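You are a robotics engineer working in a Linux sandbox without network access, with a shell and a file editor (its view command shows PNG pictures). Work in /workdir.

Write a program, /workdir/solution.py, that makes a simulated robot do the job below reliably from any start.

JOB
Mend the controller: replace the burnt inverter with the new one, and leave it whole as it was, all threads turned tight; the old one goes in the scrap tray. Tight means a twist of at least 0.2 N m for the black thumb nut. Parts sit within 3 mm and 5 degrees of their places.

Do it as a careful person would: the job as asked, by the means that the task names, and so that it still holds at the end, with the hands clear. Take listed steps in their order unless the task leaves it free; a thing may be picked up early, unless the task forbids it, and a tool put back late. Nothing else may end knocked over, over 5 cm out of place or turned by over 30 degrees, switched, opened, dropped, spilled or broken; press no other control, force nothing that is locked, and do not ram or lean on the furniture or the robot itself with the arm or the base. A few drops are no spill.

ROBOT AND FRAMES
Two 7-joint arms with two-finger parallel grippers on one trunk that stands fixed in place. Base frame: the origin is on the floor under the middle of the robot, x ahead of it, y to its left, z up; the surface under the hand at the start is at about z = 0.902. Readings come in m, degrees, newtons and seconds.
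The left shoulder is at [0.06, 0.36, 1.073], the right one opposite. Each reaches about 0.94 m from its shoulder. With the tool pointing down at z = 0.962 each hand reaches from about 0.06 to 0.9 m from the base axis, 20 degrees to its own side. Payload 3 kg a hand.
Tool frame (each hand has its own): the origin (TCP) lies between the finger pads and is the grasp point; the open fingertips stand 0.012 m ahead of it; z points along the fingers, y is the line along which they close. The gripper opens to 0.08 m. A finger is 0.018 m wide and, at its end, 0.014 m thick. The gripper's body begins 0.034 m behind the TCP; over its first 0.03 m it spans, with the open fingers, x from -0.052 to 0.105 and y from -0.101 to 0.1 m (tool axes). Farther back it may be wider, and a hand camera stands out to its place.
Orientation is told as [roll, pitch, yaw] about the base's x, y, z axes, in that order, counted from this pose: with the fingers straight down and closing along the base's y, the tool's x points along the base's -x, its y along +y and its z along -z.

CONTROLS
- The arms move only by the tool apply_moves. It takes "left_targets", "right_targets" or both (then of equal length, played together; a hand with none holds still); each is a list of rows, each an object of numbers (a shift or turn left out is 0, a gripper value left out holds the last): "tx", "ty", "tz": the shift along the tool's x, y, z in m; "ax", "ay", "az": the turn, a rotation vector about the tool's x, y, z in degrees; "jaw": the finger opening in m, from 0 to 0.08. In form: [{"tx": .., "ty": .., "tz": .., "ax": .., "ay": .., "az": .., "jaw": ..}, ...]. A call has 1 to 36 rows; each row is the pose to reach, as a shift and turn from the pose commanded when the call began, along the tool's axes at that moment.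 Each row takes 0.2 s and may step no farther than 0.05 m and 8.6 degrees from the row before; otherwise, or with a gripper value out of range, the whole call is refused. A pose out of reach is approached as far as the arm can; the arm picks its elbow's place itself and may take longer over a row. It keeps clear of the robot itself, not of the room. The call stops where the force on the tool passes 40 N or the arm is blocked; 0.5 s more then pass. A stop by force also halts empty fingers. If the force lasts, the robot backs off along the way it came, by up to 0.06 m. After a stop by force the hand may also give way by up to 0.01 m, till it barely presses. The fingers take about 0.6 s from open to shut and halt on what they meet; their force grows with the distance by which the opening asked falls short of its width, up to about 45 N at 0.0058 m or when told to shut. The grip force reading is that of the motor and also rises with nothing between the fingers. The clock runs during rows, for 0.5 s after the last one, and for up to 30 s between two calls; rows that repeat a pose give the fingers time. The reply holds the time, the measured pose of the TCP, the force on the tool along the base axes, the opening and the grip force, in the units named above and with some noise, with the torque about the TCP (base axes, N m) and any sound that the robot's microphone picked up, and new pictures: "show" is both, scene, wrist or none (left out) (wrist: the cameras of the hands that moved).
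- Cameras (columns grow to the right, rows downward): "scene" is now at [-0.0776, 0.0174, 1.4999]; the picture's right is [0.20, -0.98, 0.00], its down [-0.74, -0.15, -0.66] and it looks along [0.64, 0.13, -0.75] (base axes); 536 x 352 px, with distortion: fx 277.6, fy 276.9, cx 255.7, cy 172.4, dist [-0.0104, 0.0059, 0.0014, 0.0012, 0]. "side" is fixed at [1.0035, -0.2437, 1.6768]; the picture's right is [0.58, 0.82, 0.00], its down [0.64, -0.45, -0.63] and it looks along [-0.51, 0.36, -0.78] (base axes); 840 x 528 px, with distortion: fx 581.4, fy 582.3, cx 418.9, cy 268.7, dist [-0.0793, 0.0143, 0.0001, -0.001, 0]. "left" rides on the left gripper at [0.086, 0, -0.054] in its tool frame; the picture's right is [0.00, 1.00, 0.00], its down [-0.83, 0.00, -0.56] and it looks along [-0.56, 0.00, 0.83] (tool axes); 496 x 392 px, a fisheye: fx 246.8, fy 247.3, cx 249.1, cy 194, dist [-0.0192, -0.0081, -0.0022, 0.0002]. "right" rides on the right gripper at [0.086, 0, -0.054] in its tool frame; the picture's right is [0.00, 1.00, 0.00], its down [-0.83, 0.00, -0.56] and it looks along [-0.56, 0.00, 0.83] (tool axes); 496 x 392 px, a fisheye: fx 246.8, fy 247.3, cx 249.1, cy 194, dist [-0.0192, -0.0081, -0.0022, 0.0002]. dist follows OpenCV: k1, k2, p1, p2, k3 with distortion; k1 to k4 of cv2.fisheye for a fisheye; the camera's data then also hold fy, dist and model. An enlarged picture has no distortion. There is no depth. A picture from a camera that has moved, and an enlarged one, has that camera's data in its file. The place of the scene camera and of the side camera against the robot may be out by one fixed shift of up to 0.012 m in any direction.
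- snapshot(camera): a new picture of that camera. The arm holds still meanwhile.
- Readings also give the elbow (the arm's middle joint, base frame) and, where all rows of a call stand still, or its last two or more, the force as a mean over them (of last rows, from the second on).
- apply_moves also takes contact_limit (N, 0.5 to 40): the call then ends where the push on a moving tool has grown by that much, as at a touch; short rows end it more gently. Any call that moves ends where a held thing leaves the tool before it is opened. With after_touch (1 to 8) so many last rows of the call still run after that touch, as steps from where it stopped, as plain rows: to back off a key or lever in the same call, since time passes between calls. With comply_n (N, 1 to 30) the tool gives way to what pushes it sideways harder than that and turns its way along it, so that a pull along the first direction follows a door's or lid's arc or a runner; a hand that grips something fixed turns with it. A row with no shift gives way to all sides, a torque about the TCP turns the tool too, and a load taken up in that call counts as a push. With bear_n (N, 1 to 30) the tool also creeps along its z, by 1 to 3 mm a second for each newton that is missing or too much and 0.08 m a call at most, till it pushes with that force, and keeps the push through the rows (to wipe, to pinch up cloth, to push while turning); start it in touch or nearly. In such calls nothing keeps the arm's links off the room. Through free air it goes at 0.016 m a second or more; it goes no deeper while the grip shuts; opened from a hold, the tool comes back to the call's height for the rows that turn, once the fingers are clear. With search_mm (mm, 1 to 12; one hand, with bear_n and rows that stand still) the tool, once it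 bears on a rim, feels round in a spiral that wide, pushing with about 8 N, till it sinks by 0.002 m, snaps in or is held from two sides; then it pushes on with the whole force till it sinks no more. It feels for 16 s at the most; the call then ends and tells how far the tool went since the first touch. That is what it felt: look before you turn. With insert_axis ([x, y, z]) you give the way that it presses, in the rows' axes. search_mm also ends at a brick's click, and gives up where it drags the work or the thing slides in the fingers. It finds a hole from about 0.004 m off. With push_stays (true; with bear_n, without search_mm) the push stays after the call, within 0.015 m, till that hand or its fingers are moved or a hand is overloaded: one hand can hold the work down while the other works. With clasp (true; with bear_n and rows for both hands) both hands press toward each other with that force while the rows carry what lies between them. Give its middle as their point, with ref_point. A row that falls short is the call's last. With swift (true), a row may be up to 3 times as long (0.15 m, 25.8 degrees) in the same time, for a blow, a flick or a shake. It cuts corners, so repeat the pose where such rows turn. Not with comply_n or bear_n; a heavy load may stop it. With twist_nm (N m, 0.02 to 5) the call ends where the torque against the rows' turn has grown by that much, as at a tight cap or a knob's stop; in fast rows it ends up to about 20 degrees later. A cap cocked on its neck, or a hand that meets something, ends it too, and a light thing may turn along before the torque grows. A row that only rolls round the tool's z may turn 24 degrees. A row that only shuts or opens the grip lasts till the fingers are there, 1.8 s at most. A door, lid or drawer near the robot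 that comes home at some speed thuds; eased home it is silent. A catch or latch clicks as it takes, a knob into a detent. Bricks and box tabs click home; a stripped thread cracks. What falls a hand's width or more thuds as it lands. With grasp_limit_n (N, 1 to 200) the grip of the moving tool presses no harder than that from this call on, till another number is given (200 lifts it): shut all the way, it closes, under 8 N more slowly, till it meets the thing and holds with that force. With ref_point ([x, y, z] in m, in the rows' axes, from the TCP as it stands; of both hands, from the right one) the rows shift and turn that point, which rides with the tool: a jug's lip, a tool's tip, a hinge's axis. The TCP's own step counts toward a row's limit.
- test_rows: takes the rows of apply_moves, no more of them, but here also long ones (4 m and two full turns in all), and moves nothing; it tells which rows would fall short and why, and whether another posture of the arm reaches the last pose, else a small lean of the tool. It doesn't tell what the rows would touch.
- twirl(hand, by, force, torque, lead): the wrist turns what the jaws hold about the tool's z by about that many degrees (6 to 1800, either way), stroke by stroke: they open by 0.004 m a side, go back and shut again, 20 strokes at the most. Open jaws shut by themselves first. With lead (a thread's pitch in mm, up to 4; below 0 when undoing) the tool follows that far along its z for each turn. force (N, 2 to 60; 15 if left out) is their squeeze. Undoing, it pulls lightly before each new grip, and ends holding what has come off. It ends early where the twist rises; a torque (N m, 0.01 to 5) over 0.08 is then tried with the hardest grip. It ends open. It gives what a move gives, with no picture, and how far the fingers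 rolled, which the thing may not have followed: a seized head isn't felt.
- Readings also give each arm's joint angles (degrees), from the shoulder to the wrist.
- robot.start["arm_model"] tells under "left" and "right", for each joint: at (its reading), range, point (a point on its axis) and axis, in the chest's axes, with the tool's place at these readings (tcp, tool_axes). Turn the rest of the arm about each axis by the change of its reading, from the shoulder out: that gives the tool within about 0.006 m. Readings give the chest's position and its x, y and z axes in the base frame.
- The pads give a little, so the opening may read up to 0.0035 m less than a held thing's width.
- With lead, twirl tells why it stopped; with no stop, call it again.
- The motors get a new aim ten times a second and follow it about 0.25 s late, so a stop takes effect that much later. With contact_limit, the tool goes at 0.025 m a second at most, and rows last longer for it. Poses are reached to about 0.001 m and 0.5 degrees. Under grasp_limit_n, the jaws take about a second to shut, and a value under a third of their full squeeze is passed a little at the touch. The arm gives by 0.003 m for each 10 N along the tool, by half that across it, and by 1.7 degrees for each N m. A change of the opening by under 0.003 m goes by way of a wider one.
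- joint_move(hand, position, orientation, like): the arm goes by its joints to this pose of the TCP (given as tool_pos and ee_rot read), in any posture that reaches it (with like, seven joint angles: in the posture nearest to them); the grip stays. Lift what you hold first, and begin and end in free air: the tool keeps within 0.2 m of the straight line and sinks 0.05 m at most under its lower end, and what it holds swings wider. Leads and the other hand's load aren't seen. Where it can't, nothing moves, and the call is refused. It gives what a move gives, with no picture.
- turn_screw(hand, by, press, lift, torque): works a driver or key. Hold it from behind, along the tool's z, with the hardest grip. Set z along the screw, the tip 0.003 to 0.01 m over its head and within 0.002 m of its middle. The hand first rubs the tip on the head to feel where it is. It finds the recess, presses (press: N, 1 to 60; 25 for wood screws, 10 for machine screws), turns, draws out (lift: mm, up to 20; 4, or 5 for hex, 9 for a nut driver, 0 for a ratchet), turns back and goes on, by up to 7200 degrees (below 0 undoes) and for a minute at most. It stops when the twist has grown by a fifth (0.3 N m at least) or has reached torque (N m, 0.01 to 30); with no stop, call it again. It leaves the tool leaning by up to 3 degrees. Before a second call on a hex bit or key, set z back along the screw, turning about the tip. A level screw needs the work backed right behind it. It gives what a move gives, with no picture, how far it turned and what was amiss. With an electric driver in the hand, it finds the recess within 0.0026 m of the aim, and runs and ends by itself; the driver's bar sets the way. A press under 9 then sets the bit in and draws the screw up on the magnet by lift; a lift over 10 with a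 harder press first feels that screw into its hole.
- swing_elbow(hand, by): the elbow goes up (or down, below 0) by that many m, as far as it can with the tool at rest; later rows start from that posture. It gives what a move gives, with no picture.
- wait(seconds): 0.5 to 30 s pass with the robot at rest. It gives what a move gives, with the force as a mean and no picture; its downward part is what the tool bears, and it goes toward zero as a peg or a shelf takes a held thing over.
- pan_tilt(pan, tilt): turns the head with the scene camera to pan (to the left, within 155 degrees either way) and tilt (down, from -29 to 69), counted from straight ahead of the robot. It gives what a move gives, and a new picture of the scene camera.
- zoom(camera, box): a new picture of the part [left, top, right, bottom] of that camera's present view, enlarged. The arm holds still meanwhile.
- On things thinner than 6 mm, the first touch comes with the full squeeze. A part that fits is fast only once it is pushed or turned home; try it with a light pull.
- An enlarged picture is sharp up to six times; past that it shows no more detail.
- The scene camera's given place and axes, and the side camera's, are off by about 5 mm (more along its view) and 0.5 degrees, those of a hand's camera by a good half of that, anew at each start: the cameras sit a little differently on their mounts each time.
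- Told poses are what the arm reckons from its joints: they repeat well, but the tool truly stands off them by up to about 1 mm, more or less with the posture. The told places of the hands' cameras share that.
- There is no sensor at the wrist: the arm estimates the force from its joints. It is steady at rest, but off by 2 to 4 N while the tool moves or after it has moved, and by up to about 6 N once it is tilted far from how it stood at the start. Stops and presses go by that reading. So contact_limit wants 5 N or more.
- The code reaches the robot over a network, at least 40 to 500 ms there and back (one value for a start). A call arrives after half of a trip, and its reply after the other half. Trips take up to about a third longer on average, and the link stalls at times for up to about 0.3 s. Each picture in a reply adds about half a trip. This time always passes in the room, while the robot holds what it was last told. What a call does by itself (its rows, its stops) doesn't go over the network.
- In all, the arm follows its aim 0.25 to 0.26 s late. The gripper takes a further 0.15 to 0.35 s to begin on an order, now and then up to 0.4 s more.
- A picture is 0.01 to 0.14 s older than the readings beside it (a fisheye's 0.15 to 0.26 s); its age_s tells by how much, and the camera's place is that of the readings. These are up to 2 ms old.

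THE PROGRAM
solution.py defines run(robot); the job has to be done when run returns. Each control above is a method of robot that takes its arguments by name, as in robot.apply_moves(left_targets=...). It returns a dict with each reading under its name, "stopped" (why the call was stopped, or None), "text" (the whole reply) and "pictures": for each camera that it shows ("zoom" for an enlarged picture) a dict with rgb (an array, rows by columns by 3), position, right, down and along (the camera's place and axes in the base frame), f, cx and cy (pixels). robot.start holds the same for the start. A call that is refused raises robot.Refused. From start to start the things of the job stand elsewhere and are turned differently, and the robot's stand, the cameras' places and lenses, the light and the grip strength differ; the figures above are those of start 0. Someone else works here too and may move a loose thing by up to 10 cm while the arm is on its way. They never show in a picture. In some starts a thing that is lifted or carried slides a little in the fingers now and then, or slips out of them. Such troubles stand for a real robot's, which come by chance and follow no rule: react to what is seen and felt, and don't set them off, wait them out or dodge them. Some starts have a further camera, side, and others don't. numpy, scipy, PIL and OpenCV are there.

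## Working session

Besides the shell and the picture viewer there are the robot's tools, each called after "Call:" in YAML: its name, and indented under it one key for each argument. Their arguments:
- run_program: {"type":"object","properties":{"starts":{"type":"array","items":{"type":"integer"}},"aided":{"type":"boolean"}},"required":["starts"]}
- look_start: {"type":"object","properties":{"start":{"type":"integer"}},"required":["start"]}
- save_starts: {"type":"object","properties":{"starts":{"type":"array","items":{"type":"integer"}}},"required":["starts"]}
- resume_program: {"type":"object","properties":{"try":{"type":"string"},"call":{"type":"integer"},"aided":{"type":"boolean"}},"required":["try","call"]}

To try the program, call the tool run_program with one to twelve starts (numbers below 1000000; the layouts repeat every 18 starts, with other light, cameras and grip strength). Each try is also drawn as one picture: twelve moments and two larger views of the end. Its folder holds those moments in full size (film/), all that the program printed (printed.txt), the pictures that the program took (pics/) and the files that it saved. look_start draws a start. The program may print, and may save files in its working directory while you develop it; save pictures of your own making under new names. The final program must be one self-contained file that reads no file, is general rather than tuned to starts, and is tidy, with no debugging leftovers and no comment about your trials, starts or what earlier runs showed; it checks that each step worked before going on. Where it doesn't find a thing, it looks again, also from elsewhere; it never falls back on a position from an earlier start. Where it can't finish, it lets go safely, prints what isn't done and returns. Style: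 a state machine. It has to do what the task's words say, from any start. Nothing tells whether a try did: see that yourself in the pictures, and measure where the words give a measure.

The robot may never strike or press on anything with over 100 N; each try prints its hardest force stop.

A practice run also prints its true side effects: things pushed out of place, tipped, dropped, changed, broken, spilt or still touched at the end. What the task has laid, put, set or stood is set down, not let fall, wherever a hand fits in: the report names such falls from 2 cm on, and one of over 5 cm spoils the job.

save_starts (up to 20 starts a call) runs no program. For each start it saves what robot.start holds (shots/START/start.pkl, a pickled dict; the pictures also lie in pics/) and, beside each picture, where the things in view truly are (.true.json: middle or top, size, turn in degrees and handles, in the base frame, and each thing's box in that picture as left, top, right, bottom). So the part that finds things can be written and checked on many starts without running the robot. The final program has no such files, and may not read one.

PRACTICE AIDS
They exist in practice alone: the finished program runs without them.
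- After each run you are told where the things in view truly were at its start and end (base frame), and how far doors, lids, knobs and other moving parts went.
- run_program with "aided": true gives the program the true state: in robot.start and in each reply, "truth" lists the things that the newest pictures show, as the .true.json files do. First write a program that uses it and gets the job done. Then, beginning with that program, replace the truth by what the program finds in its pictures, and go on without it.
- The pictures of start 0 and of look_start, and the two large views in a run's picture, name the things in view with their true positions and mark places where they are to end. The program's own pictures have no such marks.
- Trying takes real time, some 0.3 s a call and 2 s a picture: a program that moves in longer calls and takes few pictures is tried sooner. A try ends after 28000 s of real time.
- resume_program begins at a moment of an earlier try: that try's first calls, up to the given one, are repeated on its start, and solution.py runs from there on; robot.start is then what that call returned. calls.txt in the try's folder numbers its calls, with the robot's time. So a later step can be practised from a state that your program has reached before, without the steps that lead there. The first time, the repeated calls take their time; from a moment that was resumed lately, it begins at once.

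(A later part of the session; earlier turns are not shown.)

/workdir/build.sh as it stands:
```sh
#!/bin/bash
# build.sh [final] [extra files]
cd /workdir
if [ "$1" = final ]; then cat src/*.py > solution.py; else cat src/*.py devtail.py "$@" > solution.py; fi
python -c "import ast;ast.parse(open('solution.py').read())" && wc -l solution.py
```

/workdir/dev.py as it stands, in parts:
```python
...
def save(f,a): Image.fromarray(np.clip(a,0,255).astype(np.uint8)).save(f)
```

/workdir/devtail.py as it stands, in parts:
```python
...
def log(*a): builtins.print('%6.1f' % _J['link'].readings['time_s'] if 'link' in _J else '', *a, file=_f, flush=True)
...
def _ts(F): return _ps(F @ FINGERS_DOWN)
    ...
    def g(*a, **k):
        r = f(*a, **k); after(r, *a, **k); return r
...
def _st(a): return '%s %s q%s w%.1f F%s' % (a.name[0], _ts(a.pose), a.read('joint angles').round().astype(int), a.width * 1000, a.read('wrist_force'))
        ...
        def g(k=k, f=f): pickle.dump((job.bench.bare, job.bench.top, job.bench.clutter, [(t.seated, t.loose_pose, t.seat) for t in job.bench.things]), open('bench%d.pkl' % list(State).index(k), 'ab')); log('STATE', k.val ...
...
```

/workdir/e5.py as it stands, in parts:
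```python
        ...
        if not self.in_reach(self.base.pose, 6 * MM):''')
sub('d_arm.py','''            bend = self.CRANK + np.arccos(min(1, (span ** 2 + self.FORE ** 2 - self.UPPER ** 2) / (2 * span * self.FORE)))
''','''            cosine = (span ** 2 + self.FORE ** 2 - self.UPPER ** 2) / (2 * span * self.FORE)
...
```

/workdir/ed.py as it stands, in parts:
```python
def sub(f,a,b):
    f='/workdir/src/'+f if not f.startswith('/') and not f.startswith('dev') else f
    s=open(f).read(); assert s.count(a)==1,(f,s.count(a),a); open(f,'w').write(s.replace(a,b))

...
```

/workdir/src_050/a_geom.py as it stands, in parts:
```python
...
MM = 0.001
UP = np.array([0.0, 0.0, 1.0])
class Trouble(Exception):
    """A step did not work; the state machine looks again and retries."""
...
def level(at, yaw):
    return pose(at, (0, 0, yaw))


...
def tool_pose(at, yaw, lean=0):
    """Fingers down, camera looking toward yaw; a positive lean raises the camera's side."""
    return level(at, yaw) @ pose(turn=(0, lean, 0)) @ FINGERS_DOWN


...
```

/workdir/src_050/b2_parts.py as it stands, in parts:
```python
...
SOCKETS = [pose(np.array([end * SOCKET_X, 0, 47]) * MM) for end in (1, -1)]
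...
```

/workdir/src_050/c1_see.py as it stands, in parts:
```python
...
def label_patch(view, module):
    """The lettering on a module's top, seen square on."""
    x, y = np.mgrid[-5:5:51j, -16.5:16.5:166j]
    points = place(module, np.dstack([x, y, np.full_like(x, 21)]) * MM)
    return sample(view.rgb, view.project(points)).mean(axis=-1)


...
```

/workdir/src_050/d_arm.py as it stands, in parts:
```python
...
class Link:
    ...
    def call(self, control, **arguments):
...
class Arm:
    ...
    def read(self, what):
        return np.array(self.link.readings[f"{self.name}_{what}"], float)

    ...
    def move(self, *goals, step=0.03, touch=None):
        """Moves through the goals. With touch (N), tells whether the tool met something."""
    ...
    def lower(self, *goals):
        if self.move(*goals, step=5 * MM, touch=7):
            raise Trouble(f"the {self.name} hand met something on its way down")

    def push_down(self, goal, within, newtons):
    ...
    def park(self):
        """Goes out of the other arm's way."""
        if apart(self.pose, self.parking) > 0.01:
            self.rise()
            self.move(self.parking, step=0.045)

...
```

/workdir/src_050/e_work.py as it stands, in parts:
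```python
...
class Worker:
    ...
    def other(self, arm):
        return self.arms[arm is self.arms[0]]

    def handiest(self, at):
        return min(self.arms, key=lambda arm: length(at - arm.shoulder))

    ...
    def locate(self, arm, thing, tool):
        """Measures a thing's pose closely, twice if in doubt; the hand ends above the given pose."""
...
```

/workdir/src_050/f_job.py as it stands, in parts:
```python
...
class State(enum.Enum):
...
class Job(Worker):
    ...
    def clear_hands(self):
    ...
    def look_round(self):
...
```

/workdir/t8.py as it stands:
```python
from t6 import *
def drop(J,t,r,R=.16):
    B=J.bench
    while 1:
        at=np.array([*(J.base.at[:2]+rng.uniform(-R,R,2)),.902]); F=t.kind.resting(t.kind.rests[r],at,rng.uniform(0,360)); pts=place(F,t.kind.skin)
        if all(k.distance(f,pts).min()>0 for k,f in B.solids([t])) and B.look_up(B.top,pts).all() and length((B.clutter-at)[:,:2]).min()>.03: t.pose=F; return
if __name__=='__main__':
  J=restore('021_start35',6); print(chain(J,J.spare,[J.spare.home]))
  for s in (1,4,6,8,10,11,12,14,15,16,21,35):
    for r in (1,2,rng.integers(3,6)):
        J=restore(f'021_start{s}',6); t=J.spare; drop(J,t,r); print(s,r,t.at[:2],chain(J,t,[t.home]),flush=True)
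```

```bash
cd /workdir && awk '{printf "%s:%s:%s ", $1,int($2),substr($4,1,2)}' runs/050_start326/calls.txt | fold -w 4000 | cut -c1-4000 | tr ' ' '\n' | sed -n 200,460p | tr '\n' ' '; ls runs/050_start326/film; cat mont.py; ls runs/050_start326/pics | grep png | sed -n 40,400p | tr '\n' ' '
```

```text
200:506:ap 201:508:ap 202:510:ap 203:510:zo 204:512:ap 205:512:zo 206:514:ap 207:514:zo 208:516:ap 209:516:zo 210:535:ap 211:541:ap 212:541:zo 213:543:ap 214:543:zo 215:568:ap 216:568:zo 217:569:ap 218:570:zo 219:573:ap 220:574:ap 221:579:ap 222:580:ap 223:581:ap 224:583:ap 225:584:ap 226:586:ap 227:588:ap 228:589:ap 229:591:ap 230:594:ap 231:596:ap 232:599:ap 233:600:sn 234:601:ap 235:605:ap 236:605:sn 237:608:ap 238:608:sn 239:611:ap 240:611:sn 241:613:ap 242:615:ap 243:615:zo 244:617:ap 245:617:zo 246:621:ap 247:625:ap 248:625:zo 249:627:ap 250:627:zo 251:633:ap 252:638:ap 253:638:zo 254:640:ap 255:640:zo 256:653:ap 257:653:zo 258:655:ap 259:655:zo 260:662:ap 261:666:ap 262:666:zo 263:668:ap 264:668:zo 265:671:ap 266:675:ap 267:675:zo 268:677:ap 269:677:zo 270:681:ap 271:681:zo 272:682:ap 273:683:zo 274:686:ap 275:690:ap 276:690:zo 277:692:ap 278:692:zo 279:696:ap 280:701:ap 281:701:zo 282:703:ap 283:703:zo 284:734:ap 285:734:zo 286:736:ap 287:736:zo 288:769:ap 289:799:ap 290:799:zo 291:801:ap 292:801:zo 293:805:ap 294:806:ap 295:810:ap 296:811:ap 297:812:ap 298:814:ap 299:815:ap 300:819:ap 301:821:ap 302:822:ap 303:824:ap 304:826:ap 305:826:zo 306:827:ap 307:828:zo 308:835:ap 309:835:zo 310:837:ap 311:837:zo 312:841:ap 313:845:ap 314:846:ap 315:847:ap 316:849:ap 317:850:ap 318:853:ap 319:854:ap 320:855:ap 321:857:ap 322:859:ap 323:859:zo 324:861:ap 325:861:zo 326:865:ap 327:866:ap 328:868:ap 329:873:ap 330:875:ap 331:878:ap 332:878:sn 333:882:ap 334:882:sn 335:885:ap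 336:885:sn 337:888:ap 338:888:sn 339:890:ap 340:893:ap 341:893:zo 342:894:ap 343:895:zo 344:900:ap 345:900:zo 346:902:ap 347:902:zo 348:908:ap 349:908:zo 350:910:ap 351:910:zo 352:915:ap 353:918:ap 354:919:zo 355:920:ap 356:921:zo 357:924:ap 358:925:sw 359:929:ap 360:929:zo 361:931:ap 362:931:zo 363:935:ap 364:935:zo 365:937:ap 366:937:zo 367:940:ap 368:944:ap 369:944:zo 370:946:ap 371:946:zo 372:950:ap 373:973:ap 374:973:zo 375:974:ap 376:975:zo 377:979:ap 378:980:ap 3 79:984:ap 380:985:ap 381:986:ap 382:988:ap 383:989:ap 384:991:ap 385:992:ap 386:994:ap 387:996:ap 388:997:ap 389:998:zo 390:999:ap 391:1000:zo 392:1032:ap 393:1032:zo 394:1034:ap 395:1034:zo 396:1066:ap 397:1067:ap 398:1072:ap 399:1073:ap 400:1075:ap 401:1077:ap 402:1083:ap 403:1084:ap 404:1088:ap 405:1088:sn 406:1092:ap 407:1092:sn 408:1095:ap 409:1096:sn 410:1098:ap 411:1098:sn 412:1101:ap 413:1103:ap 414:1103:zo 415:1105:ap 416:1105:zo 417:1110:ap 418:1110:zo 419:1112:ap 420:1112:zo 421:1117:ap 422:1118:zo 423:1119:ap 424:1120:zo 425:1125:ap 426:1128:ap 427:1128:zo 428:1130:ap 429:1130:zo 430:1134:ap 431:1135:sw 432:1139:ap 433:1139:zo 434:1141:ap 435:1141:zo 436:1144:ap 437:1145:zo 438:1146:ap 439:1147:zo 440:1150:ap 441:1154:ap 442:1154:zo 443:1156:ap 444:1156:zo 445:1160:ap 446:1196:ap 447:1196:zo 448:1198:ap 449:1198:zo 450:1229:ap 451:1235:ap 452:1237:ap 453:1242:ap 454:1243:ap 455:1244:ap 456:1247:ap 457:1250:ap 458:1252:ap 459:1255:ap 00_0s.png
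01_35s.png
02_101s.png
03_148s.png
04_223s.png
05_360s.png
06_503s.png
07_842s.png
08_985s.png
09_1196s.png
10_1523s.png
11_1752s.png
import sys
from PIL import Image, ImageDraw
out=sys.argv[1]; cols=int(sys.argv[2]); w=int(sys.argv[3]); fs=sys.argv[4:]
ims=[Image.open(f).convert('RGB') for f in fs]
h=max(int(i.height*w/i.width) for i in ims)
M=Image.new('RGB',(w*cols,h*((len(ims)+cols-1)//cols)))
for k,i in enumerate(ims):
    j=i.resize((w,int(i.height*w/i.width)),Image.LANCZOS); ImageDraw.Draw(j).text((2,2),'/'.join(fs[k].split('/')[-3:]).replace('pics/',''),fill=(255,255,0))
    M.paste(j,(w*(k%cols),h*(k//cols)))
M.save(out)
184_zoom.png 186_zoom.png 188_zoom.png 190_zoom.png 194_zoom.png 212_zoom.png 214_zoom.png 231_zoom.png 233_zoom.png 235_zoom.png 243_zoom.png 245_zoom.png 247_zoom.png 249_zoom.png 253_zoom.png 255_zoom.png 258_zoom.png 260_zoom.png 276_left.png 279_right.png 281_left.png 283_right.png 286_zoom.png 288_zoom.png 291_zoom.png 293_zoom.png 297_zoom.png 299_zoom.png 301_zoom.png 303_zoom.png 306_zoom.png 309_zoom.png 312_zoom.png 314_zoom.png 316_zoom.png 318_zoom.png 321_zoom.png 323_zoom.png 326_zoom.png 328_zoom.png 331_zoom.png 333_zoom.png 337_zoom.png 339_zoom.png 352_zoom.png 354_zoom.png 356_zoom.png 358_zoom.png 371_zoom.png 373_zoom.png 380_left.png 382_right.png 384_left.png 387_right.png 390_zoom.png 392_zoom.png 394_zoom.png 396_zoom.png 398_zoom.png 400_zoom.png 403_zoom.png 405_zoom.png 409_zoom.png 411_zoom.png 413_zoom.png 416_zoom.png 419_zoom.png 421_zoom.png 424_zoom.png 426_zoom.png 440_zoom.png 442_zoom.png 444_zoom.png 446_zoom.png 457_left.png 459_right.png 461_left.png 463_right.png 466_zoom.png 468_zoom.png 470_zoom.png 472_zoom.png 474_zoom.png 476_zoom.png 480_zoom.png 482_zoom.png 486_zoom.png 488_zoom.png 490_zoom.png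 492_zoom.png 495_zoom.png 497_zoom.png 501_zoom.png 503_zoom.png 514_left.png 518_right.png 520_left.png 522_right.png 525_zoom.png 527_zoom.png 529_zoom.png 531_zoom.png 533_zoom.png 535_zoom.png 538_zoom.png 540_zoom.png 543_zoom.png 545_zoom.png 547_zoom.png 549_zoom.png 552_zoom.png 554_zoom.png 558_zoom.png 560_zoom.png 570_left.png 573_right.png 575_left.png 577_right.png 580_zoom.png 583_zoom.png 585_zoom.png 587_zoom.png 589_zoom.png 591_zoom.png 595_zoom.png 597_zoom.png 600_zoom.png 602_zoom.png 604_zoom.png 606_zoom.png 609_zoom.png 611_zoom.png 615_zoom.png 617_zoom.png 619_zoom.png 621_zoom.png 633_left.png 635_right.png 637_left.png 639_right.png 643_zoom.png 645_zoom.png 647_zoom.png 649_zoom.png 651_zoom.png 653_zoom.png 657_zoom.png 659_zoom.png 663_zoom.png 665_zoom.png 667_zoom.png 669_zoom.png 672_zoom.png 674_zoom.png 678_zoom.png 680_zoom.png 
```

```bash
cd /workdir && cat lg.sh; grep STATE runs/051_start326/log.txt; ./lg.sh 051_start326 500 640 "n(9|31|1) " | cut -c1-200 | head -50
```

```text
#!/bin/bash
# lg.sh run t0 t1 [extra exclude regex]
awk -v a=$2 -v b=$3 '$1>=a && $1<=b' /workdir/runs/$1/log.txt | grep -v -E "travel|calib|settle|changed by as much${4:+|$4}" | sed -E -e 's/q\[[^]]*\]//' -e 's/ +/ /g' | cut -c1-140
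   0.0 STATE find the things cpu 0
  78.6 STATE bring the controller within reach cpu 29
  78.6 STATE take the nuts off cpu 29
 357.9 STATE take the cover off cpu 42
 402.4 STATE pull the burnt inverter cpu 47
 491.6 STATE put the burnt inverter in the scrap tray cpu 63
 520.9 STATE plug the new inverter in cpu 66
 585.9 STATE put the cover on cpu 74
 652.1 STATE do the nuts up tight cpu 82
1046.8 STATE leave the controller in its place cpu 103
 500.1 fit#52 BURNT n6 v1 (2.8 0.1 18.4 y7.7 t169.9) like 0.57 
 500.1 load True [ 2.76 0.07 18.36] (709.7 -195.8 1033.9 y90.1 t0.6) err [ 0.66 -0.76 -1.06] yaw -90.0 tilt 0
 506.1 lower r (710.1 -195.9 950.9 y90.3 t10.3) w37.3 F[-0.9 2.8 -0.7]
 507.7 touch True r (710.3 -196.1 948.1 y90.2 t10.3) w37.3 F[-0.3 2.4 1. ] dz 8.0
 512.8 let_go r (709.5 -199.2 1025.0 y89.7 t10.3) w50.2 F[-1. 1.2 -1.1]
 516.4 fit#53 TRAY n7 v2 (710.1 -217.3 917.7 y90.1 t0.0) like 0.74 err [ 0.12 -2.28 -1.32] yaw -90.0 tilt 0
 520.9 fit#54 BURNT n7 v2 (710.6 -195.4 926.7 y89.6 t0.2) like 0.54 err [-0.37 -0.45 -0.29] yaw -90.0 tilt 0
 520.9 STATE plug the new inverter in cpu 66
 532.2 fit#56 MODULE n7 v2 (822.6 -2.5 922.8 y155.2 t0.0) like 0.53 err [ 0.58 -0.46 -0.21] yaw -25.0 tilt 0
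 532.2 label same True
 541.6 lower l (816.0 -0.9 937.5 y-24.5 t30.1) w50.5 F[-1.4 -1. 2.9]
 547.2 seize l (816.9 0.5 933.4 y-24.7 t30.2) w37.6 F[-0.1 -0.4 -2.1]
 554.9 elbow left [0.2499, 0.288, 1.3279] [9.9, 25.0, 27.8, 94.3, 14.8, 42.8, -55.0]
 556.5 fit#58 BASE n7 v1 (642.5 1.9 901.1 y101.0 t0.0) like 0.74 err [-0.55 -0.06 -0.9 ] yaw -79.0 tilt 0
 558.8 fit#60 MODULE n6 v1 (-0.4 0.0 13.0 y-179.7 t148.2) like 0.63 
 558.8 load True [-0.43 0.03 13.01] (646.8 -18.1 1035.0 y101.0 t1.9) err [-0.2 -1.13 -0.97] yaw -80.0 tilt 1
 564.7 lower l (645.1 -10.4 972.5 y-79.2 t31.9) w37.6 F[ 0.9 -0.3 -0.6]
 564.7 fit#61 MODULE n6 v1 (-0.9 -0.3 12.1 y176.7 t150.7) like 0.05 
 564.7 fit#62 MODULE n60 v1 (11.6 0.4 25.3 y-178.9 t146.1) like 0.06 
 564.7 load False [-0.43 0.03 13.01] (646.5 -17.5 961.7 y101.1 t0.1) err [ 0.46 -0.51 -0.32] yaw -80.0 tilt 3
 575.5 >> heard: snap
 575.5 touch False l (645.2 -10.0 959.2 y-79.3 t32.2) w37.6 F[-2.4 2.6 17. ] dz 9.5
 581.0 let_go l (642.4 -0.3 1025.7 y-79.3 t32.1) w50.5 F[ 0.7 -0.5 -2.1]
 585.9 fit#63 MODULE n7 v2 (646.2 -16.6 949.7 y100.2 t0.0) like 0.51 err [-0.82 -0.6 0.73] yaw -80.0 tilt 3
 585.9 fit#65 BASE n7 v2 (642.5 1.8 901.0 y101.0 t0.0) like 0.69 err [-0.54 -0.23 -0.98] yaw -79.0 tilt 0
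 585.9 STATE put the cover on cpu 74
 596.6 fit#67 COVER n7 v2 (590.2 -259.9 928.5 y89.9 t0.1) like 0.75 err [ 0.21 0.12 -0.54] yaw -90.0 tilt 0
 607.2 lower r (590.4 -259.6 949.1 y90.3 t0.1) w71.3 F[-1.1 1.9 -0.2]
 612.9 seize r (590.4 -260.2 950.2 y89.8 t0.5) w57.8 F[-0.6 2.3 -0.1]
 621.6 fit#71 BASE n7 v2 (642.8 2.3 900.0 y100.9 t0.0) like 0.79 err [-0.17 0.31 -1.99] yaw -79.0 tilt 0
 623.9 fit#73 COVER n6 v1 (-0.2 -0.1 22.3 y70.3 t179.5) like 0.72 
 623.9 load True [-0.22 -0.1 22.26] (643.6 2.6 1037.8 y101.1 t0.6) err [ 0.61 0.56 -1.16] yaw -79.0 tilt 1
 629.6 lower r (642.9 2.2 998.9 y100.4 t0.6) w57.8 F[-0.8 2. -0.9]
 629.6 fit#74 COVER n6 v1 (-0.3 -0.1 22.3 y89.3 t179.4) like 0.73 
 629.6 load True [-0.31 -0.12 22.25] (643.0 2.8 976.7 y100.6 t0.3) err [-0. 0.77 -1.35] yaw -79.0 tilt 0
 638.4 touch True r (643.3 1.6 978.0 y100.8 t0.7) w57.8 F[-0.7 2.5 -0.6] dz 8.1
```

```bash
cd /workdir && head -5 res274.py > reshead.py && cat reshead.py > res326.py && cat >> res326.py <<'E'
def prepare(job):
    job.spare.seat = job.burnt.seat = SOCKETS[1]; job.sound.seat = SOCKETS[0]; job.sound.seated = True
    for t in (job.cover, *job.nuts): t.seated = False
    job.base.pose = job.first_pose = level((.643,.003,.902), 101); job.scrapped = True
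    job.holder.pose = level((.7,.19,.909), 90); job.tray.pose = level((.71,-.215,.919), 90)
    job.cover.pose = level((.59,-.26,.929), 90); job.nuts[0].pose = level((.59,.2,.909), 0); job.nuts[1].pose = level((.559,-.1,.909), 0)
    job.burnt.pose = level((.711,-.195,.927), 90)
    def first():
        job.clear_hands(); job.look_round()
        arm = job.handiest(job.base.at); job.other(arm).park()
        tools = [job.base.pose @ tool_pose(UP * 0.14, yaw, lean) for yaw in (90, -90) for lean in (0, 15, 30)]
        job.lettering = label_patch(job.locate(arm, job.base, min(tools, key=arm.strain))[0], job.sound.pose)
    job.machine[State.FIND] = (first, State.PLUG)
    job.machine[State.PLUG] = (job.machine[State.PLUG][0], State.DONE)
    job.TRIES = 3
_lw = Arm.lower
def _lw2(a, *g):
    try: _lw(a, *g)
    except Trouble:
        log('  MET', _st(a), 'M', a.read('moment'), 'elbow', a.read('elbow'), 'goal', _ts(g[-1]))
        for c in ('side', 'scene', a.name):
            with contextlib.suppress(Trouble): a.link.call('snapshot', camera=c)
        raise
Arm.lower = _lw2
E
./build.sh res326.py; python mont.py v/m.png 2 640 runs/050_start326/film/0[789]* runs/050_start326/film/10*
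```

```text
1946 solution.py
```

View /workdir/v/m.png

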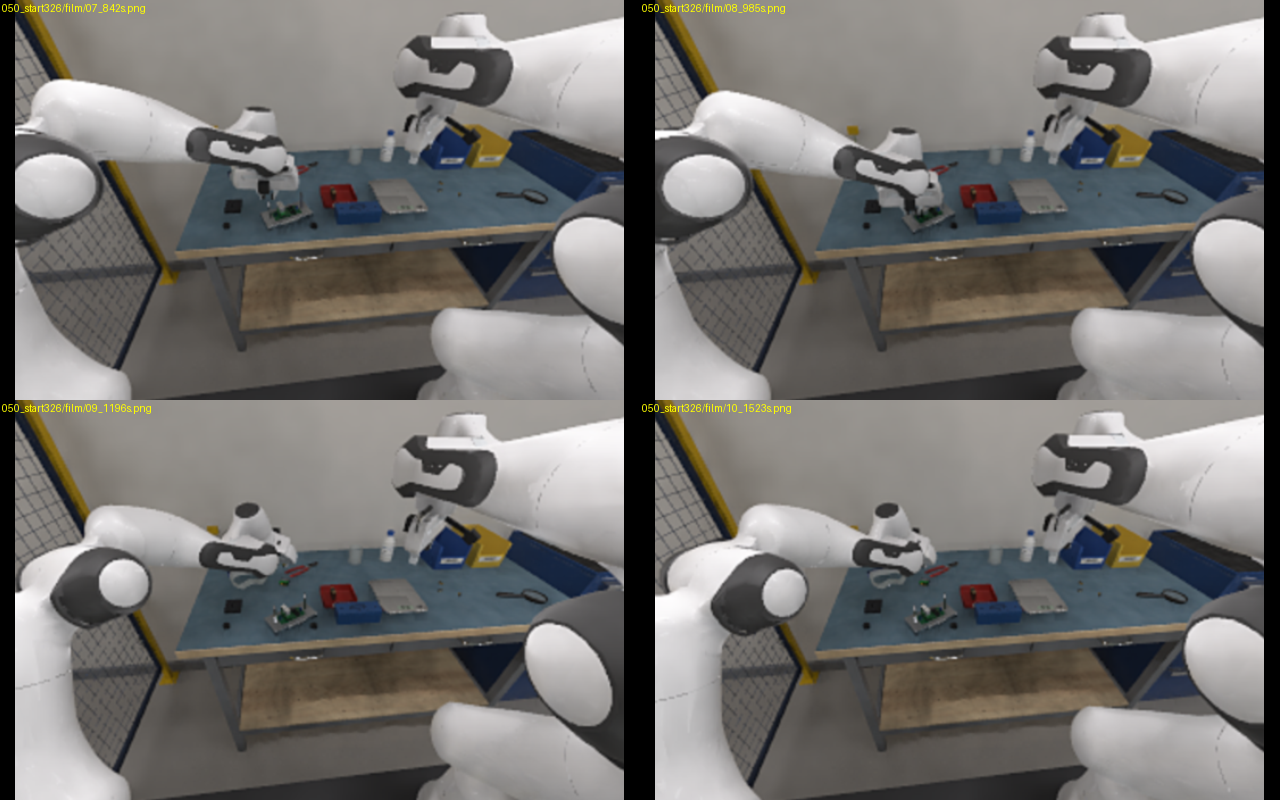

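Call:
resume_program:
  try: "050_start326"
  call: 231
  aided: true

```text
start 326: the program ran to its end; ended at 1240 s after 226 calls; force stops 0; side effects: none; picture: runs/052_start326/film.png
truly, at the start (base frame, m): motor controller base middle [0.643, 0.003, 0.95], turned -79.0 degrees; inverter middle [0.822, -0.002, 0.923], turned -25.0 degrees; blue controller cover middle [0.643, 0.003, 0.953], turned -79.0 degrees; black thumb nut middle [0.631, 0.062, 0.987], turned -79.0 degrees; black thumb nut middle [0.654, -0.056, 0.987], turned -79.0 degrees; scrap top [0.71, -0.215, 0.906], turned -90.0 degrees; spares holder middle [0.7, 0.19, 0.909], turned -90.0 degrees; scrap tray middle [0.71, -0.215, 0.919], turned -90.0 degrees; parts scale middle [0.698, -0.45, 0.911], turned -90.0 degrees; safety goggles middle [0.898, 0.15, 0.939], turned -70.0 degrees; parts scale tare button middle [0.612, -0.505, 0.921], slid to -0.0 (shut 0.0, open 0.002); left rework bench drawer middle [0.696, -0.071, 0.778], slid to 0.0 (shut 0.0, open 0.415)
truly, at the end (base frame, m): motor controller base middle [0.611, -0.018, 0.95], turned -68.0 degrees; inverter middle [0.604, 0.001, 0.949], turned -68.0 degrees; inverter middle [0.842, -0.009, 0.91], turned -52.0 degrees; blue controller cover middle [0.59, -0.26, 0.929], turned -90.0 degrees; black thumb nut middle [0.59, 0.2, 0.909], turned 120.0 degrees; black thumb nut middle [0.559, -0.1, 0.909], turned -30.0 degrees; burnt inverter middle [0.711, -0.195, 0.927], turned -90.0 degrees; scrap top [0.71, -0.215, 0.906], turned -90.0 degrees; parts scale tare button middle [0.612, -0.505, 0.921], slid to -0.0 (shut 0.0, open 0.002); parts scale middle [0.698, -0.45, 0.911], turned -90.0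 degrees; scrap tray middle [0.71, -0.215, 0.919], turned -90.0 degrees; spares holder middle [0.7, 0.19, 0.909], turned -90.0 degrees
truly, parts that move: parts scale tare button slides from 0 (shut) to 2 (open) mm: -0 at the start, -0 to -0 on the way, -0 at the end; left rework bench drawer slides from 0 (shut) to 415 (open) mm: 0 at the start, 0 to 0 on the way, 0 at the end
plug the new inverter in: the new inverter cannot be gripped as it must be
plug the new inverter in: the left hand met something on its way down
plug the new inverter in: the left hand met something on its way down
Not done: plug the new inverter in
```

```bash
cd /workdir && grep -v -E "calib|settle|changed by as much|n(9|31|1) " runs/052_start326/log.txt | sed -E 's/ +/ /g' | cut -c1-230 | grep -v -E "NUT|COVER|TRAY|HOLDER|travel" | head -70; ls runs/052_start326/pics | grep -E "side|scene" 
```

```text
 629.2 fit#2 BASE n7 v2 (640.7 2.1 900.9 y100.1 t0.0) like 0.67 err [-0.32 0.07 -1.12] yaw -80.0 tilt 0
 641.0 fit#4 MODULE n7 v2 (645.1 -22.8 948.4 y100.0 t0.0) like 0.22 err [ 7.06 -44.81 -0.62] yaw -80.0 tilt 0
 766.4 fit#49 BASE n7 v2 (641.4 1.8 900.5 y100.1 t0.0) like 0.71 err [ 0.41 -0.24 -1.52] yaw -80.0 tilt 0
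 766.4 STATE plug the new inverter in cpu 86
 801.0 elbow right [0.003, -0.3189, 1.3923] [-18.6, -26.1, 14.6, 122.2, 6.7, 83.1, -51.2]
 807.9 fit#51 MODULE n7 v2 (841.6 -8.9 909.2 y-22.9 t90.0) like 0.54 err [-0.36 0.11 -0.83] yaw -52.0 tilt 90
 829.6 fit#53 BASE n7 v2 (640.8 2.5 900.5 y100.2 t0.0) like 0.56 err [-0.16 0.46 -1.46] yaw -80.0 tilt 0
 838.3 lower l (630.3 61.5 970.1 y-169.8 t0.1) q[ 16 23 13 103 -6 55 -138] w20.8 F[ 0.7 -1.5 2. ]
 851.9 let_go l (599.9 43.6 1022.9 y-169.9 t0.1) q[ 17 16 15 105 -5 60 -136] w20.8 F[-0.5 -0.9 -0.7]
 855.4 fit#55 BASE n7 v2 (618.6 -13.1 900.8 y108.1 t0.0) like 0.64 err [-0.4 -0.11 -1.19] yaw -72.0 tilt 0
 855.4 ## plug the new inverter in: the new inverter cannot be gripped as it must be
 855.4 STATE clear the hands and look again cpu 139
 861.9 let_go l (600.1 43.7 1043.4 y-169.9 t0.4) q[ 16 15 16 104 -5 62 -136] w33.7 F[ 0.2 -1.3 -1.4]
 895.5 fit#59 BASE n7 v2 (619.7 -13.1 899.2 y108.1 t0.0) like 0.69 err [ 0.66 -0.06 -2.78] yaw -72.0 tilt 0
 902.7 fit#61 MODULE n7 v2 (841.5 -9.0 909.1 y-22.8 t90.0) like 0.61 err [-0.5 -0.02 -0.89] yaw -52.0 tilt 90
 918.9 elbow right [0.0018, -0.3191, 1.392] [-18.1, -26.2, 14.5, 122.2, 6.3, 83.1, -50.7]
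 944.3 STATE plug the new inverter in cpu 149
 971.0 fit#69 BASE n7 v2 (618.9 -13.1 900.9 y108.2 t0.0) like 0.70 err [-0.15 -0.09 -1.11] yaw -72.0 tilt 0
 979.4 lower l (599.7 44.0 971.0 y-131.4 t0.1) q[ 15 20 16 108 -7 53 -97] w21.5 F[-1.3 -0.5 0. ]
 991.7 let_go l (588.0 36.2 1023.2 y-131.7 t0.1) q[ 15 15 18 106 -5 59 -97] w20.8 F[-0.1 -1.3 -0.1]
 995.3 fit#71 BASE n7 v2 (610.9 -18.2 901.1 y112.0 t0.0) like 0.70 err [-0.07 -0.15 -0.95] yaw -68.0 tilt 0
1030.8 fit#73 MODULE n7 v2 (841.3 -9.3 909.8 y-22.8 t90.0) like 0.54 err [-0.69 -0.28 -0.2 ] yaw -52.0 tilt 90
1068.2 MET l (822.9 -1.9 941.0 y157.4 t29.9) q[ 12 52 19 71 -28 31 -162] w50.8 F[-1. -1.6 -0.5] M [ 0.41 0.03 -0.25] elbow [0.34 0.27 1.2 ] goal (832.6 -5.6 922.8 y157.2 t30.0)
1068.2 ## plug the new inverter in: the left hand met something on its way down
1068.2 STATE clear the hands and look again cpu 258
1074.2 let_go l (813.3 2.3 1026.2 y157.3 t30.0) q[ 10 44 22 73 -26 37 -164] w63.7 F[ 1.9 -0.1 -2. ]
1108.6 fit#77 BASE n7 v2 (611.5 -17.6 900.2 y111.9 t0.0) like 0.68 err [ 0.49 0.36 -1.78] yaw -68.0 tilt 0
1115.7 fit#79 MODULE n7 v2 (841.4 -8.9 909.3 y-22.8 t90.0) like 0.60 err [-0.61 0.08 -0.73] yaw -52.0 tilt 90
1131.2 elbow right [0.0038, -0.319, 1.392] [-18.4, -25.8, 14.7, 121.6, 6.2, 83.7, -50.8]
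1155.8 STATE plug the new inverter in cpu 268
1192.5 fit#87 MODULE n7 v2 (841.1 -9.6 909.9 y-22.8 t90.0) like 0.61 err [-0.87 -0.56 -0.11] yaw -52.0 tilt 90
1230.2 MET l (823.4 -2.8 939.8 y-22.6 t29.9) q[ 15 52 14 71 -22 30 15] w50.8 F[ 0.4 -0.3 -1.3] M [ 0.14 0.05 -0.3 ] elbow [0.34 0.26 1.21] goal (832.4 -5.9 922.9 y-22.8 t30.0)
1230.2 ## plug the new inverter in: the left hand met something on its way down
1236.3 let_go l (814.1 1.7 1031.1 y-22.7 t30.0) q[ 14 43 16 72 -19 36 13] w63.7 F[ 0.6 -0.2 -0.8]
1239.8 ## Not done: plug the new inverter in
1239.8 END cpu 382
448_side.json
448_side.png
449_scene.json
449_scene.png
507_side.json
507_side.png
508_scene.json
508_scene.png
```

```bash
cd /workdir && python - <<'E'
from PIL import Image
a=Image.open('runs/052_start326/pics/448_side.png'); b=Image.open('runs/052_start326/pics/507_side.png')
M=Image.new('RGB',(a.width*2,a.height)); M.paste(a,(0,0)); M.paste(b,(a.width,0)); M.save('v/m.png')
E
grep -E "^(106|122|123)" runs/052_start326/log.txt | sed -E 's/ +/ /g' | cut -c1-200
```

```text
1063.5 travel l (824.0 -2.0 1027.3 y157.5 t30.0) q[ 11 47 22 68 -24 39 -165] w50.8 F[ 0.5 -1.2 -0.7]
1068.2 stop: stopped in row 20 (left hand): the force on the tool changed by as much as was asked; the 
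1068.2 MET l (822.9 -1.9 941.0 y157.4 t29.9) q[ 12 52 19 71 -28 31 -162] w50.8 F[-1. -1.6 -0.5] M [ 0.41 0.03 -0.25] elbow [0.34 0.27 1.2 ] goal (832.6 -5.6 922.8 y157.2 t30.0)
1068.2 ## plug the new inverter in: the left hand met something on its way down
1068.2 STATE clear the hands and look again cpu 258
1225.3 travel l (823.1 -1.8 1030.9 y-23.0 t29.9) q[ 15 45 16 68 -18 38 11] w50.8 F[ 1.6 -0.5 0.6]
1230.2 stop: stopped in row 21 (left hand): the force on the tool changed by as much as was asked; the 
1230.2 MET l (823.4 -2.8 939.8 y-22.6 t29.9) q[ 15 52 14 71 -22 30 15] w50.8 F[ 0.4 -0.3 -1.3] M [ 0.14 0.05 -0.3 ] elbow [0.34 0.26 1.21] goal (832.4 -5.9 922.9 y-22.8 t30.0)
1230.2 ## plug the new inverter in: the left hand met something on its way down
1236.3 let_go l (814.1 1.7 1031.1 y-22.7 t30.0) q[ 14 43 16 72 -19 36 13] w63.7 F[ 0.6 -0.2 -0.8]
1239.8 ## Not done: plug the new inverter in
1239.8 END cpu 382
```

View /workdir/v/m.png

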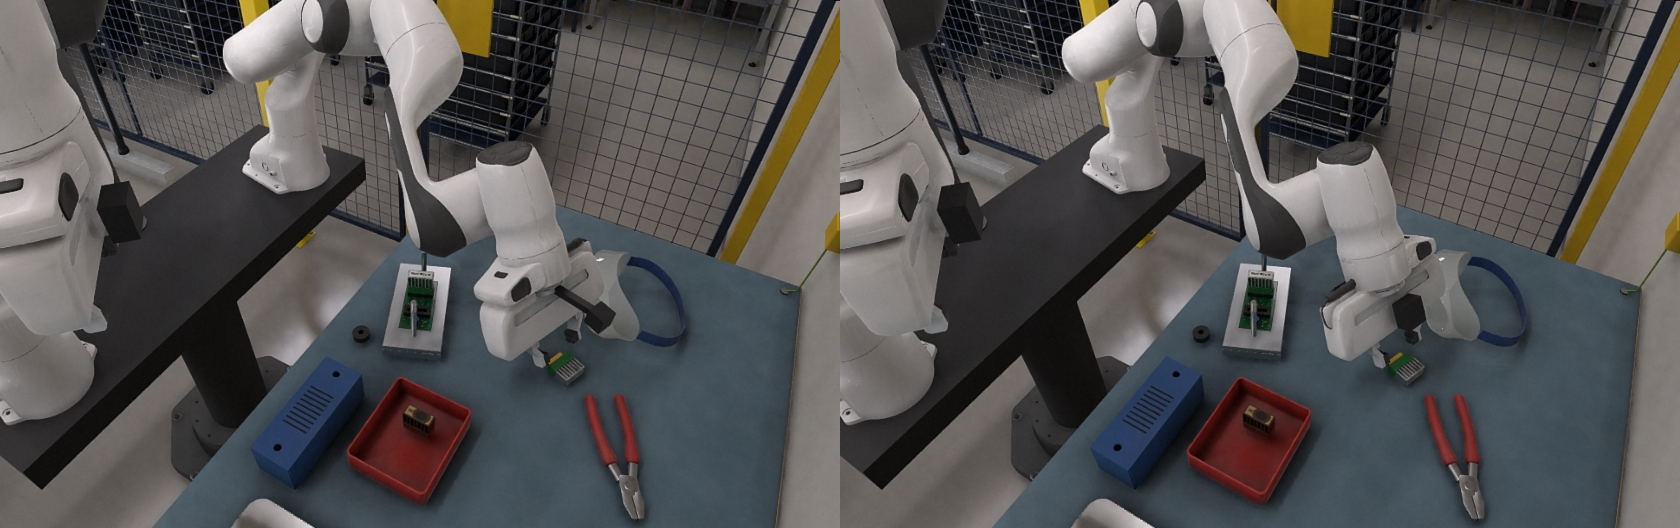

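```bash
cd /workdir && grep -l "met something" runs/*/printed.txt; grep -n "lower(" src/*.py; python - <<'E'
from ed import sub
sub('d_arm.py','''        if self.move(*goals, step=5 * MM, touch=7):
            raise Trouble(f"the {self.name} hand met something on its way down")
''','''        """A touch has to be felt twice, as the joints' friction may feign one where the way bends."""
        for goal in goals:
            if all(self.move(goal, step=5 * MM, touch=7) for _ in range(2)):
                raise Trouble(f"the {self.name} hand met something on its way down")
''')
E
sed -i '/job.machine\[State.PLUG\] =/d' res326.py; sed -i 's/job.TRIES = 3/job.TRIES = 4/' res326.py
./build.sh res326.py
```

```text
runs/022_start18/printed.txt
runs/022_start20/printed.txt
runs/022_start34/printed.txt
runs/024_start36/printed.txt
runs/024_start53/printed.txt
runs/029_start110/printed.txt
runs/050_start326/printed.txt
runs/052_start326/printed.txt
src/d_arm.py:221:    def lower(self, *goals):
src/e_work.py:214:        arm.lower(before, tool)
src/e_work.py:270:        arm.lower(shifted(tool, UP * 7 * MM))
src/f_job.py:329:        arm.lower(shifted(goal, UP * above) @ inverse(arm.load_pose))
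1947 solution.py
```

Call:
resume_program:
  try: "050_start326"
  call: 231
  aided: true

```text
start 326: the program ran to its end; ended at 1361 s after 298 calls; force stops 0; side effects: none; picture: runs/053_start326/film.png
truly, at the start (base frame, m): motor controller base middle [0.643, 0.003, 0.95], turned -79.0 degrees; inverter middle [0.822, -0.002, 0.923], turned -25.0 degrees; blue controller cover middle [0.643, 0.003, 0.953], turned -79.0 degrees; black thumb nut middle [0.631, 0.062, 0.987], turned -79.0 degrees; black thumb nut middle [0.654, -0.056, 0.987], turned -79.0 degrees; scrap top [0.71, -0.215, 0.906], turned -90.0 degrees; spares holder middle [0.7, 0.19, 0.909], turned -90.0 degrees; scrap tray middle [0.71, -0.215, 0.919], turned -90.0 degrees; parts scale middle [0.698, -0.45, 0.911], turned -90.0 degrees; safety goggles middle [0.898, 0.15, 0.939], turned -70.0 degrees; parts scale tare button middle [0.612, -0.505, 0.921], slid to -0.0 (shut 0.0, open 0.002); left rework bench drawer middle [0.696, -0.071, 0.778], slid to 0.0 (shut 0.0, open 0.415)
truly, at the end (base frame, m): motor controller base middle [0.597, -0.014, 0.95], turned -61.0 degrees; inverter middle [0.587, 0.004, 0.949], turned -61.0 degrees; inverter middle [0.842, -0.009, 0.91], turned -52.0 degrees; blue controller cover middle [0.59, -0.26, 0.929], turned -90.0 degrees; black thumb nut middle [0.59, 0.2, 0.909], turned 120.0 degrees; black thumb nut middle [0.559, -0.1, 0.909], turned -30.0 degrees; burnt inverter middle [0.711, -0.195, 0.927], turned -90.0 degrees; scrap top [0.71, -0.215, 0.906], turned -90.0 degrees; parts scale tare button middle [0.612, -0.505, 0.921], slid to -0.0 (shut 0.0, open 0.002); parts scale middle [0.698, -0.45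, 0.911], turned -90.0 degrees; scrap tray middle [0.71, -0.215, 0.919], turned -90.0 degrees; spares holder middle [0.7, 0.19, 0.909], turned -90.0 degrees
truly, parts that move: parts scale tare button slides from 0 (shut) to 2 (open) mm: -0 at the start, -0 to -0 on the way, -0 at the end; left rework bench drawer slides from 0 (shut) to 415 (open) mm: 0 at the start, 0 to 0 on the way, 0 at the end
plug the new inverter in: the new inverter cannot be gripped as it must be
plug the new inverter in: the new inverter cannot be gripped as it must be
plug the new inverter in: the new inverter cannot be gripped as it must be
plug the new inverter in: the new inverter cannot be gripped as it must be
Not done: plug the new inverter in; put the cover on; do the nuts up tight; leave the controller in its place
```

```bash
cd /workdir && grep -v -E "calib|settle|changed by as much|n(9|31|1) " runs/053_start326/log.txt | sed -E 's/ +/ /g' | cut -c1-150 | grep -v -E "NUT|COVER|TRAY|HOLDER|travel|elbow" | head -40; cat t11.py | head -40; cat t28.py
```

```text
 629.3 fit#2 BASE n7 v2 (641.0 2.5 900.4 y100.2 t0.0) like 0.67 err [ 0.02 0.53 -1.59] yaw -80.0 tilt 0
 641.0 fit#4 MODULE n7 v2 (642.7 -24.8 951.7 y100.3 t0.0) like 0.21 err [ 4.73 -46.77 2.71] yaw -80.0 tilt 0
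 764.6 fit#45 BASE n7 v2 (641.1 2.0 900.7 y100.2 t0.0) like 0.69 err [ 0.13 0.03 -1.28] yaw -80.0 tilt 0
 764.6 STATE plug the new inverter in cpu 89
 805.2 fit#47 BASE n7 v2 (641.0 2.5 901.1 y100.2 t0.0) like 0.54 err [-0.02 0.54 -0.9 ] yaw -80.0 tilt 0
 814.1 lower l (630.2 61.4 971.3 y-170.1 t0.1) q[ -4 27 36 103 -18 56 -131] w20.8 F[ 0.4 -1.8 1.3]
 824.1 let_go l (599.7 43.0 1023.6 y-169.7 t0.0) q[ -5 20 39 104 -14 61 -130] w20.8 F[ 0.7 -1.5 0.5]
 827.6 fit#49 BASE n7 v2 (619.3 -13.1 900.8 y108.8 t0.0) like 0.64 err [-0.69 -0.13 -1.23] yaw -71.0 tilt 0
 836.0 fit#51 BASE n7 v2 (619.4 -13.1 900.8 y108.8 t0.0) like 0.70 err [-0.62 -0.09 -1.19] yaw -71.0 tilt 0
 843.6 lower l (600.0 43.6 971.0 y-101.4 t0.1) q[ 5 21 27 108 -12 54 -63] w20.8 F[ 0.5 -1.7 1.3]
 852.7 let_go l (586.6 35.9 1023.1 y-101.2 t0.0) q[ 5 16 29 107 -9 59 -64] w20.8 F[ 0.6 -0.1 -1.2]
 856.3 fit#53 BASE n7 v2 (610.5 -17.4 900.5 y114.2 t0.0) like 0.69 err [-0.51 -0.39 -1.54] yaw -66.0 tilt 0
 856.3 ## plug the new inverter in: the new inverter cannot be gripped as it must be
 856.3 STATE clear the hands and look again cpu 126
 862.5 let_go l (587.1 35.9 1042.3 y-101.2 t0.0) q[ 5 15 29 105 -8 62 -64] w33.7 F[ 0.4 -0.1 -0.9]
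 895.5 fit#57 BASE n7 v2 (611.3 -17.6 900.0 y114.4 t0.0) like 0.68 err [ 0.28 -0.64 -2.01] yaw -66.0 tilt 0
 902.6 fit#59 MODULE n7 v2 (841.4 -9.2 909.3 y157.2 t90.0) like 0.60 err [-0.65 -0.16 -0.73] yaw -52.0 tilt 90
 940.7 STATE plug the new inverter in cpu 136
 978.9 fit#67 MODULE n7 v2 (841.8 -8.8 910.4 y157.2 t90.0) like 0.53 err [-0.23 0.17 0.44] yaw -52.0 tilt 90
 996.1 fit#69 BASE n7 v2 (610.9 -17.3 900.7 y114.3 t0.0) like 0.66 err [-0.07 -0.27 -1.31] yaw -66.0 tilt 0
1005.6 lower l (586.1 37.4 969.8 y-155.7 t0.1) q[ 7 20 26 110 -11 52 -117] w20.8 F[ 0.7 -0.1 0.4]
1015.0 let_go l (576.8 37.3 1022.9 y-155.7 t0.1) q[ 6 15 28 109 -8 58 -118] w20.8 F[ 0.8 -1. 0.4]
1018.6 fit#71 BASE n7 v2 (604.3 -15.9 900.9 y116.7 t0.0) like 0.68 err [ 0.3 0.12 -1.1 ] yaw -63.0 tilt 0
1018.6 ## plug the new inverter in: the new inverter cannot be gripped as it must be
1018.6 STATE clear the hands and look again cpu 190
1025.0 let_go l (576.0 36.9 1042.3 y-155.3 t0.4) q[ 6 14 28 107 -7 62 -118] w33.7 F[ 0.3 -1. -0.4]
1057.9 fit#75 BASE n7 v2 (604.8 -15.8 899.9 y116.8 t0.0) like 0.69 err [ 0.83 0.18 -2.11] yaw -63.0 tilt 0
1064.8 fit#77 MODULE n7 v2 (842.0 -8.7 908.8 y157.4 t90.0) like 0.59 err [-0.01 0.28 -1.18] yaw -52.0 tilt 90
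1104.1 STATE plug the new inverter in cpu 199
1127.8 fit#85 BASE n7 v2 (604.4 -16.0 900.9 y116.8 t0.0) like 0.73 err [ 0.43 -0.03 -1.14] yaw -63.0 tilt 0
1137.6 lower l (577.6 37.5 970.9 y176.6 t0.1) q[ 8 18 25 112 -10 52 -145] w20.8 F[0.4 0.1 0.7]
1146.0 let_go l (567.3 38.2 1022.9 y176.8 t0.1) q[ 8 13 26 111 -7 58 -146] w20.8 F[ 0.5 -1.1 -0.7]
1149.5 fit#87 BASE n7 v2 (596.8 -14.2 901.3 y118.5 t0.0) like 0.71 err [-0.18 -0.18 -0.74] yaw -61.0 tilt 0
1184.3 fit#89 MODULE n7 v2 (841.9 -9.7 911.0 y157.1 t90.0) like 0.59 err [-0.09 -0.67 1.04] yaw -52.0 tilt 90
1184.3 ## plug the new inverter in: the new inverter cannot be gripped as it must be
1184.3 STATE clear the hands and look again cpu 261
1190.0 let_go l (824.3 -1.4 1044.3 y157.4 t30.2) q[ 11 46 21 67 -24 40 -166] w33.7 F[-0.5 -0.3 -1.4]
1224.7 fit#93 BASE n7 v2 (597.3 -14.0 899.7 y118.5 t0.0) like 0.69 err [ 0.27 0. -2.33] yaw -61.0 tilt 0
1231.4 fit#95 MODULE n7 v2 (842.1 -8.2 908.7 y157.2 t90.0) like 0.57 err [ 0.12 0.77 -1.35] yaw -52.0 tilt 90
1270.8 STATE plug the new inverter in cpu 269
from t8 import *
import t8
def why(J,t):
    B=J.bench; c=collections.Counter(); P=Planner(B,t,[])
    for arm,g in itertools.product(J.arms,t.kind.grips):
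        if P.strain(arm,g,t.pose)==np.inf: continue
        tool=t.pose@g.frame; h=hand_shape(round(opening_for(g)/MM)); w=[]
        if place(tool,h.corners)[:,2].min()<.903: w.append('bench')
        for o in B.things:
            if o.known and o is not t and h.distance(tool,place(o.pose,o.kind.skin)).min()<.003: w.append(o.name[:5])
        if h.distance(tool,B.clutter).min()<.003: w.append('clut')
        c['+'.join(w) or 'OK']+=1
    return dict(c.most_common(4)),c['OK']
if __name__=='__main__':
  for s,w,r in [(s,w,r) for s in (4,6) for w,r in (('m',1),('m',3),('m',5),('n',0),('n',1),('n',5))]+[(35,'m',1)]:
    t8.rng=np.random.default_rng(s*10+r)
    J=restore(f'021_start{s}',6 if w=='m' else 8); t=J.spare if w=='m' else J.nuts[0]; drop(J,t,r,.13)
    print(s,w,r,(place(inverse(J.base.pose),t.at)*1000)[:2].round(),why(J,t))
from t12 import *
import sys
Planner.detour=lambda s,holds,goals: s.aside(holds,s.thing.kind.rests,np.array([.6,s.thing.at[1]/2,0]))
_pt=Worker.plan_take
Worker.plan_take=lambda *a:(_pt(*a)[0],True)
def land(J,t,ri,rng):
    B=J.bench; sol=B.solids([t])
    def ok(F):
        pts=place(F,t.kind.skin)
        return all(k.distance(f,pts).min()>0 for k,f in sol) and length((B.clutter-F[:3,3])[:,:2]).min()>.015
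    while 1:
        a=rng.random(); at=a*t.at+(1-a)*t.home[:3,3]; at[2]=.902
        if rng.random()<.4: at=t.home[:3,3]*[1,1,0]+[0,0,.902]
        w=rng.uniform(0,360); d=level((0,0,0),w)[:3,0]; F=t.kind.resting(t.kind.rests[ri],at,rng.uniform(0,360))
        n=0
        while not ok(F) and n<40: F=shifted(F,d*.003); n+=1
        if n==40: continue
        for _ in range(int(rng.exponential(.04)/.002)):
            if not ok(shifted(F,d*.002)): break
            F=shifted(F,d*.002)
        if B.look_up(B.top,F[:3,3]): t.pose=F; return
def make(a):
    k,w,ri,seed=a; J=restore(RUNS[k],6 if w=='m' else 8); t=J.spare if w=='m' else J.nuts[seed%2]
    land(J,t,ri,np.random.default_rng(seed)); return J,t
def one(a):
    J,t=make(a); pts=place(t.pose,t.kind.skin)
    near=' '.join('%s%.0f'%(o.name[:4],d*1000) for o in J.bench.things if o.known and o is not t and not o.seated and (d:=o.kind.distance(o.pose,pts).min())<.05)
    s='%s %s %s'%(a,((t.at-J.base.at)[:2]*1000).round(),near)
    return s+' :: '+chain2(J,t,lambda:[t.home] if a[1]=='m' else [t.home@level((0,0,0),y) for y in CORNERS])
if __name__=='__main__':
  jobs=[(k,w,ri,k*10+j+1000*q) for q in range(3) for k in sorted(RUNS) for j,(w,ri) in enumerate((('n',0),('n',0),('n',1),('n',5),('m',1+k%2),('m',3+k%3)))]
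  if len(sys.argv)>1: jobs=[eval(l[:l.index(')')+1]) for l in open(sys.argv[1]) if 'FAIL' in l]
  with Pool(2) as p:
    for l in p.imap(one,jobs): print(l,flush=True)
```

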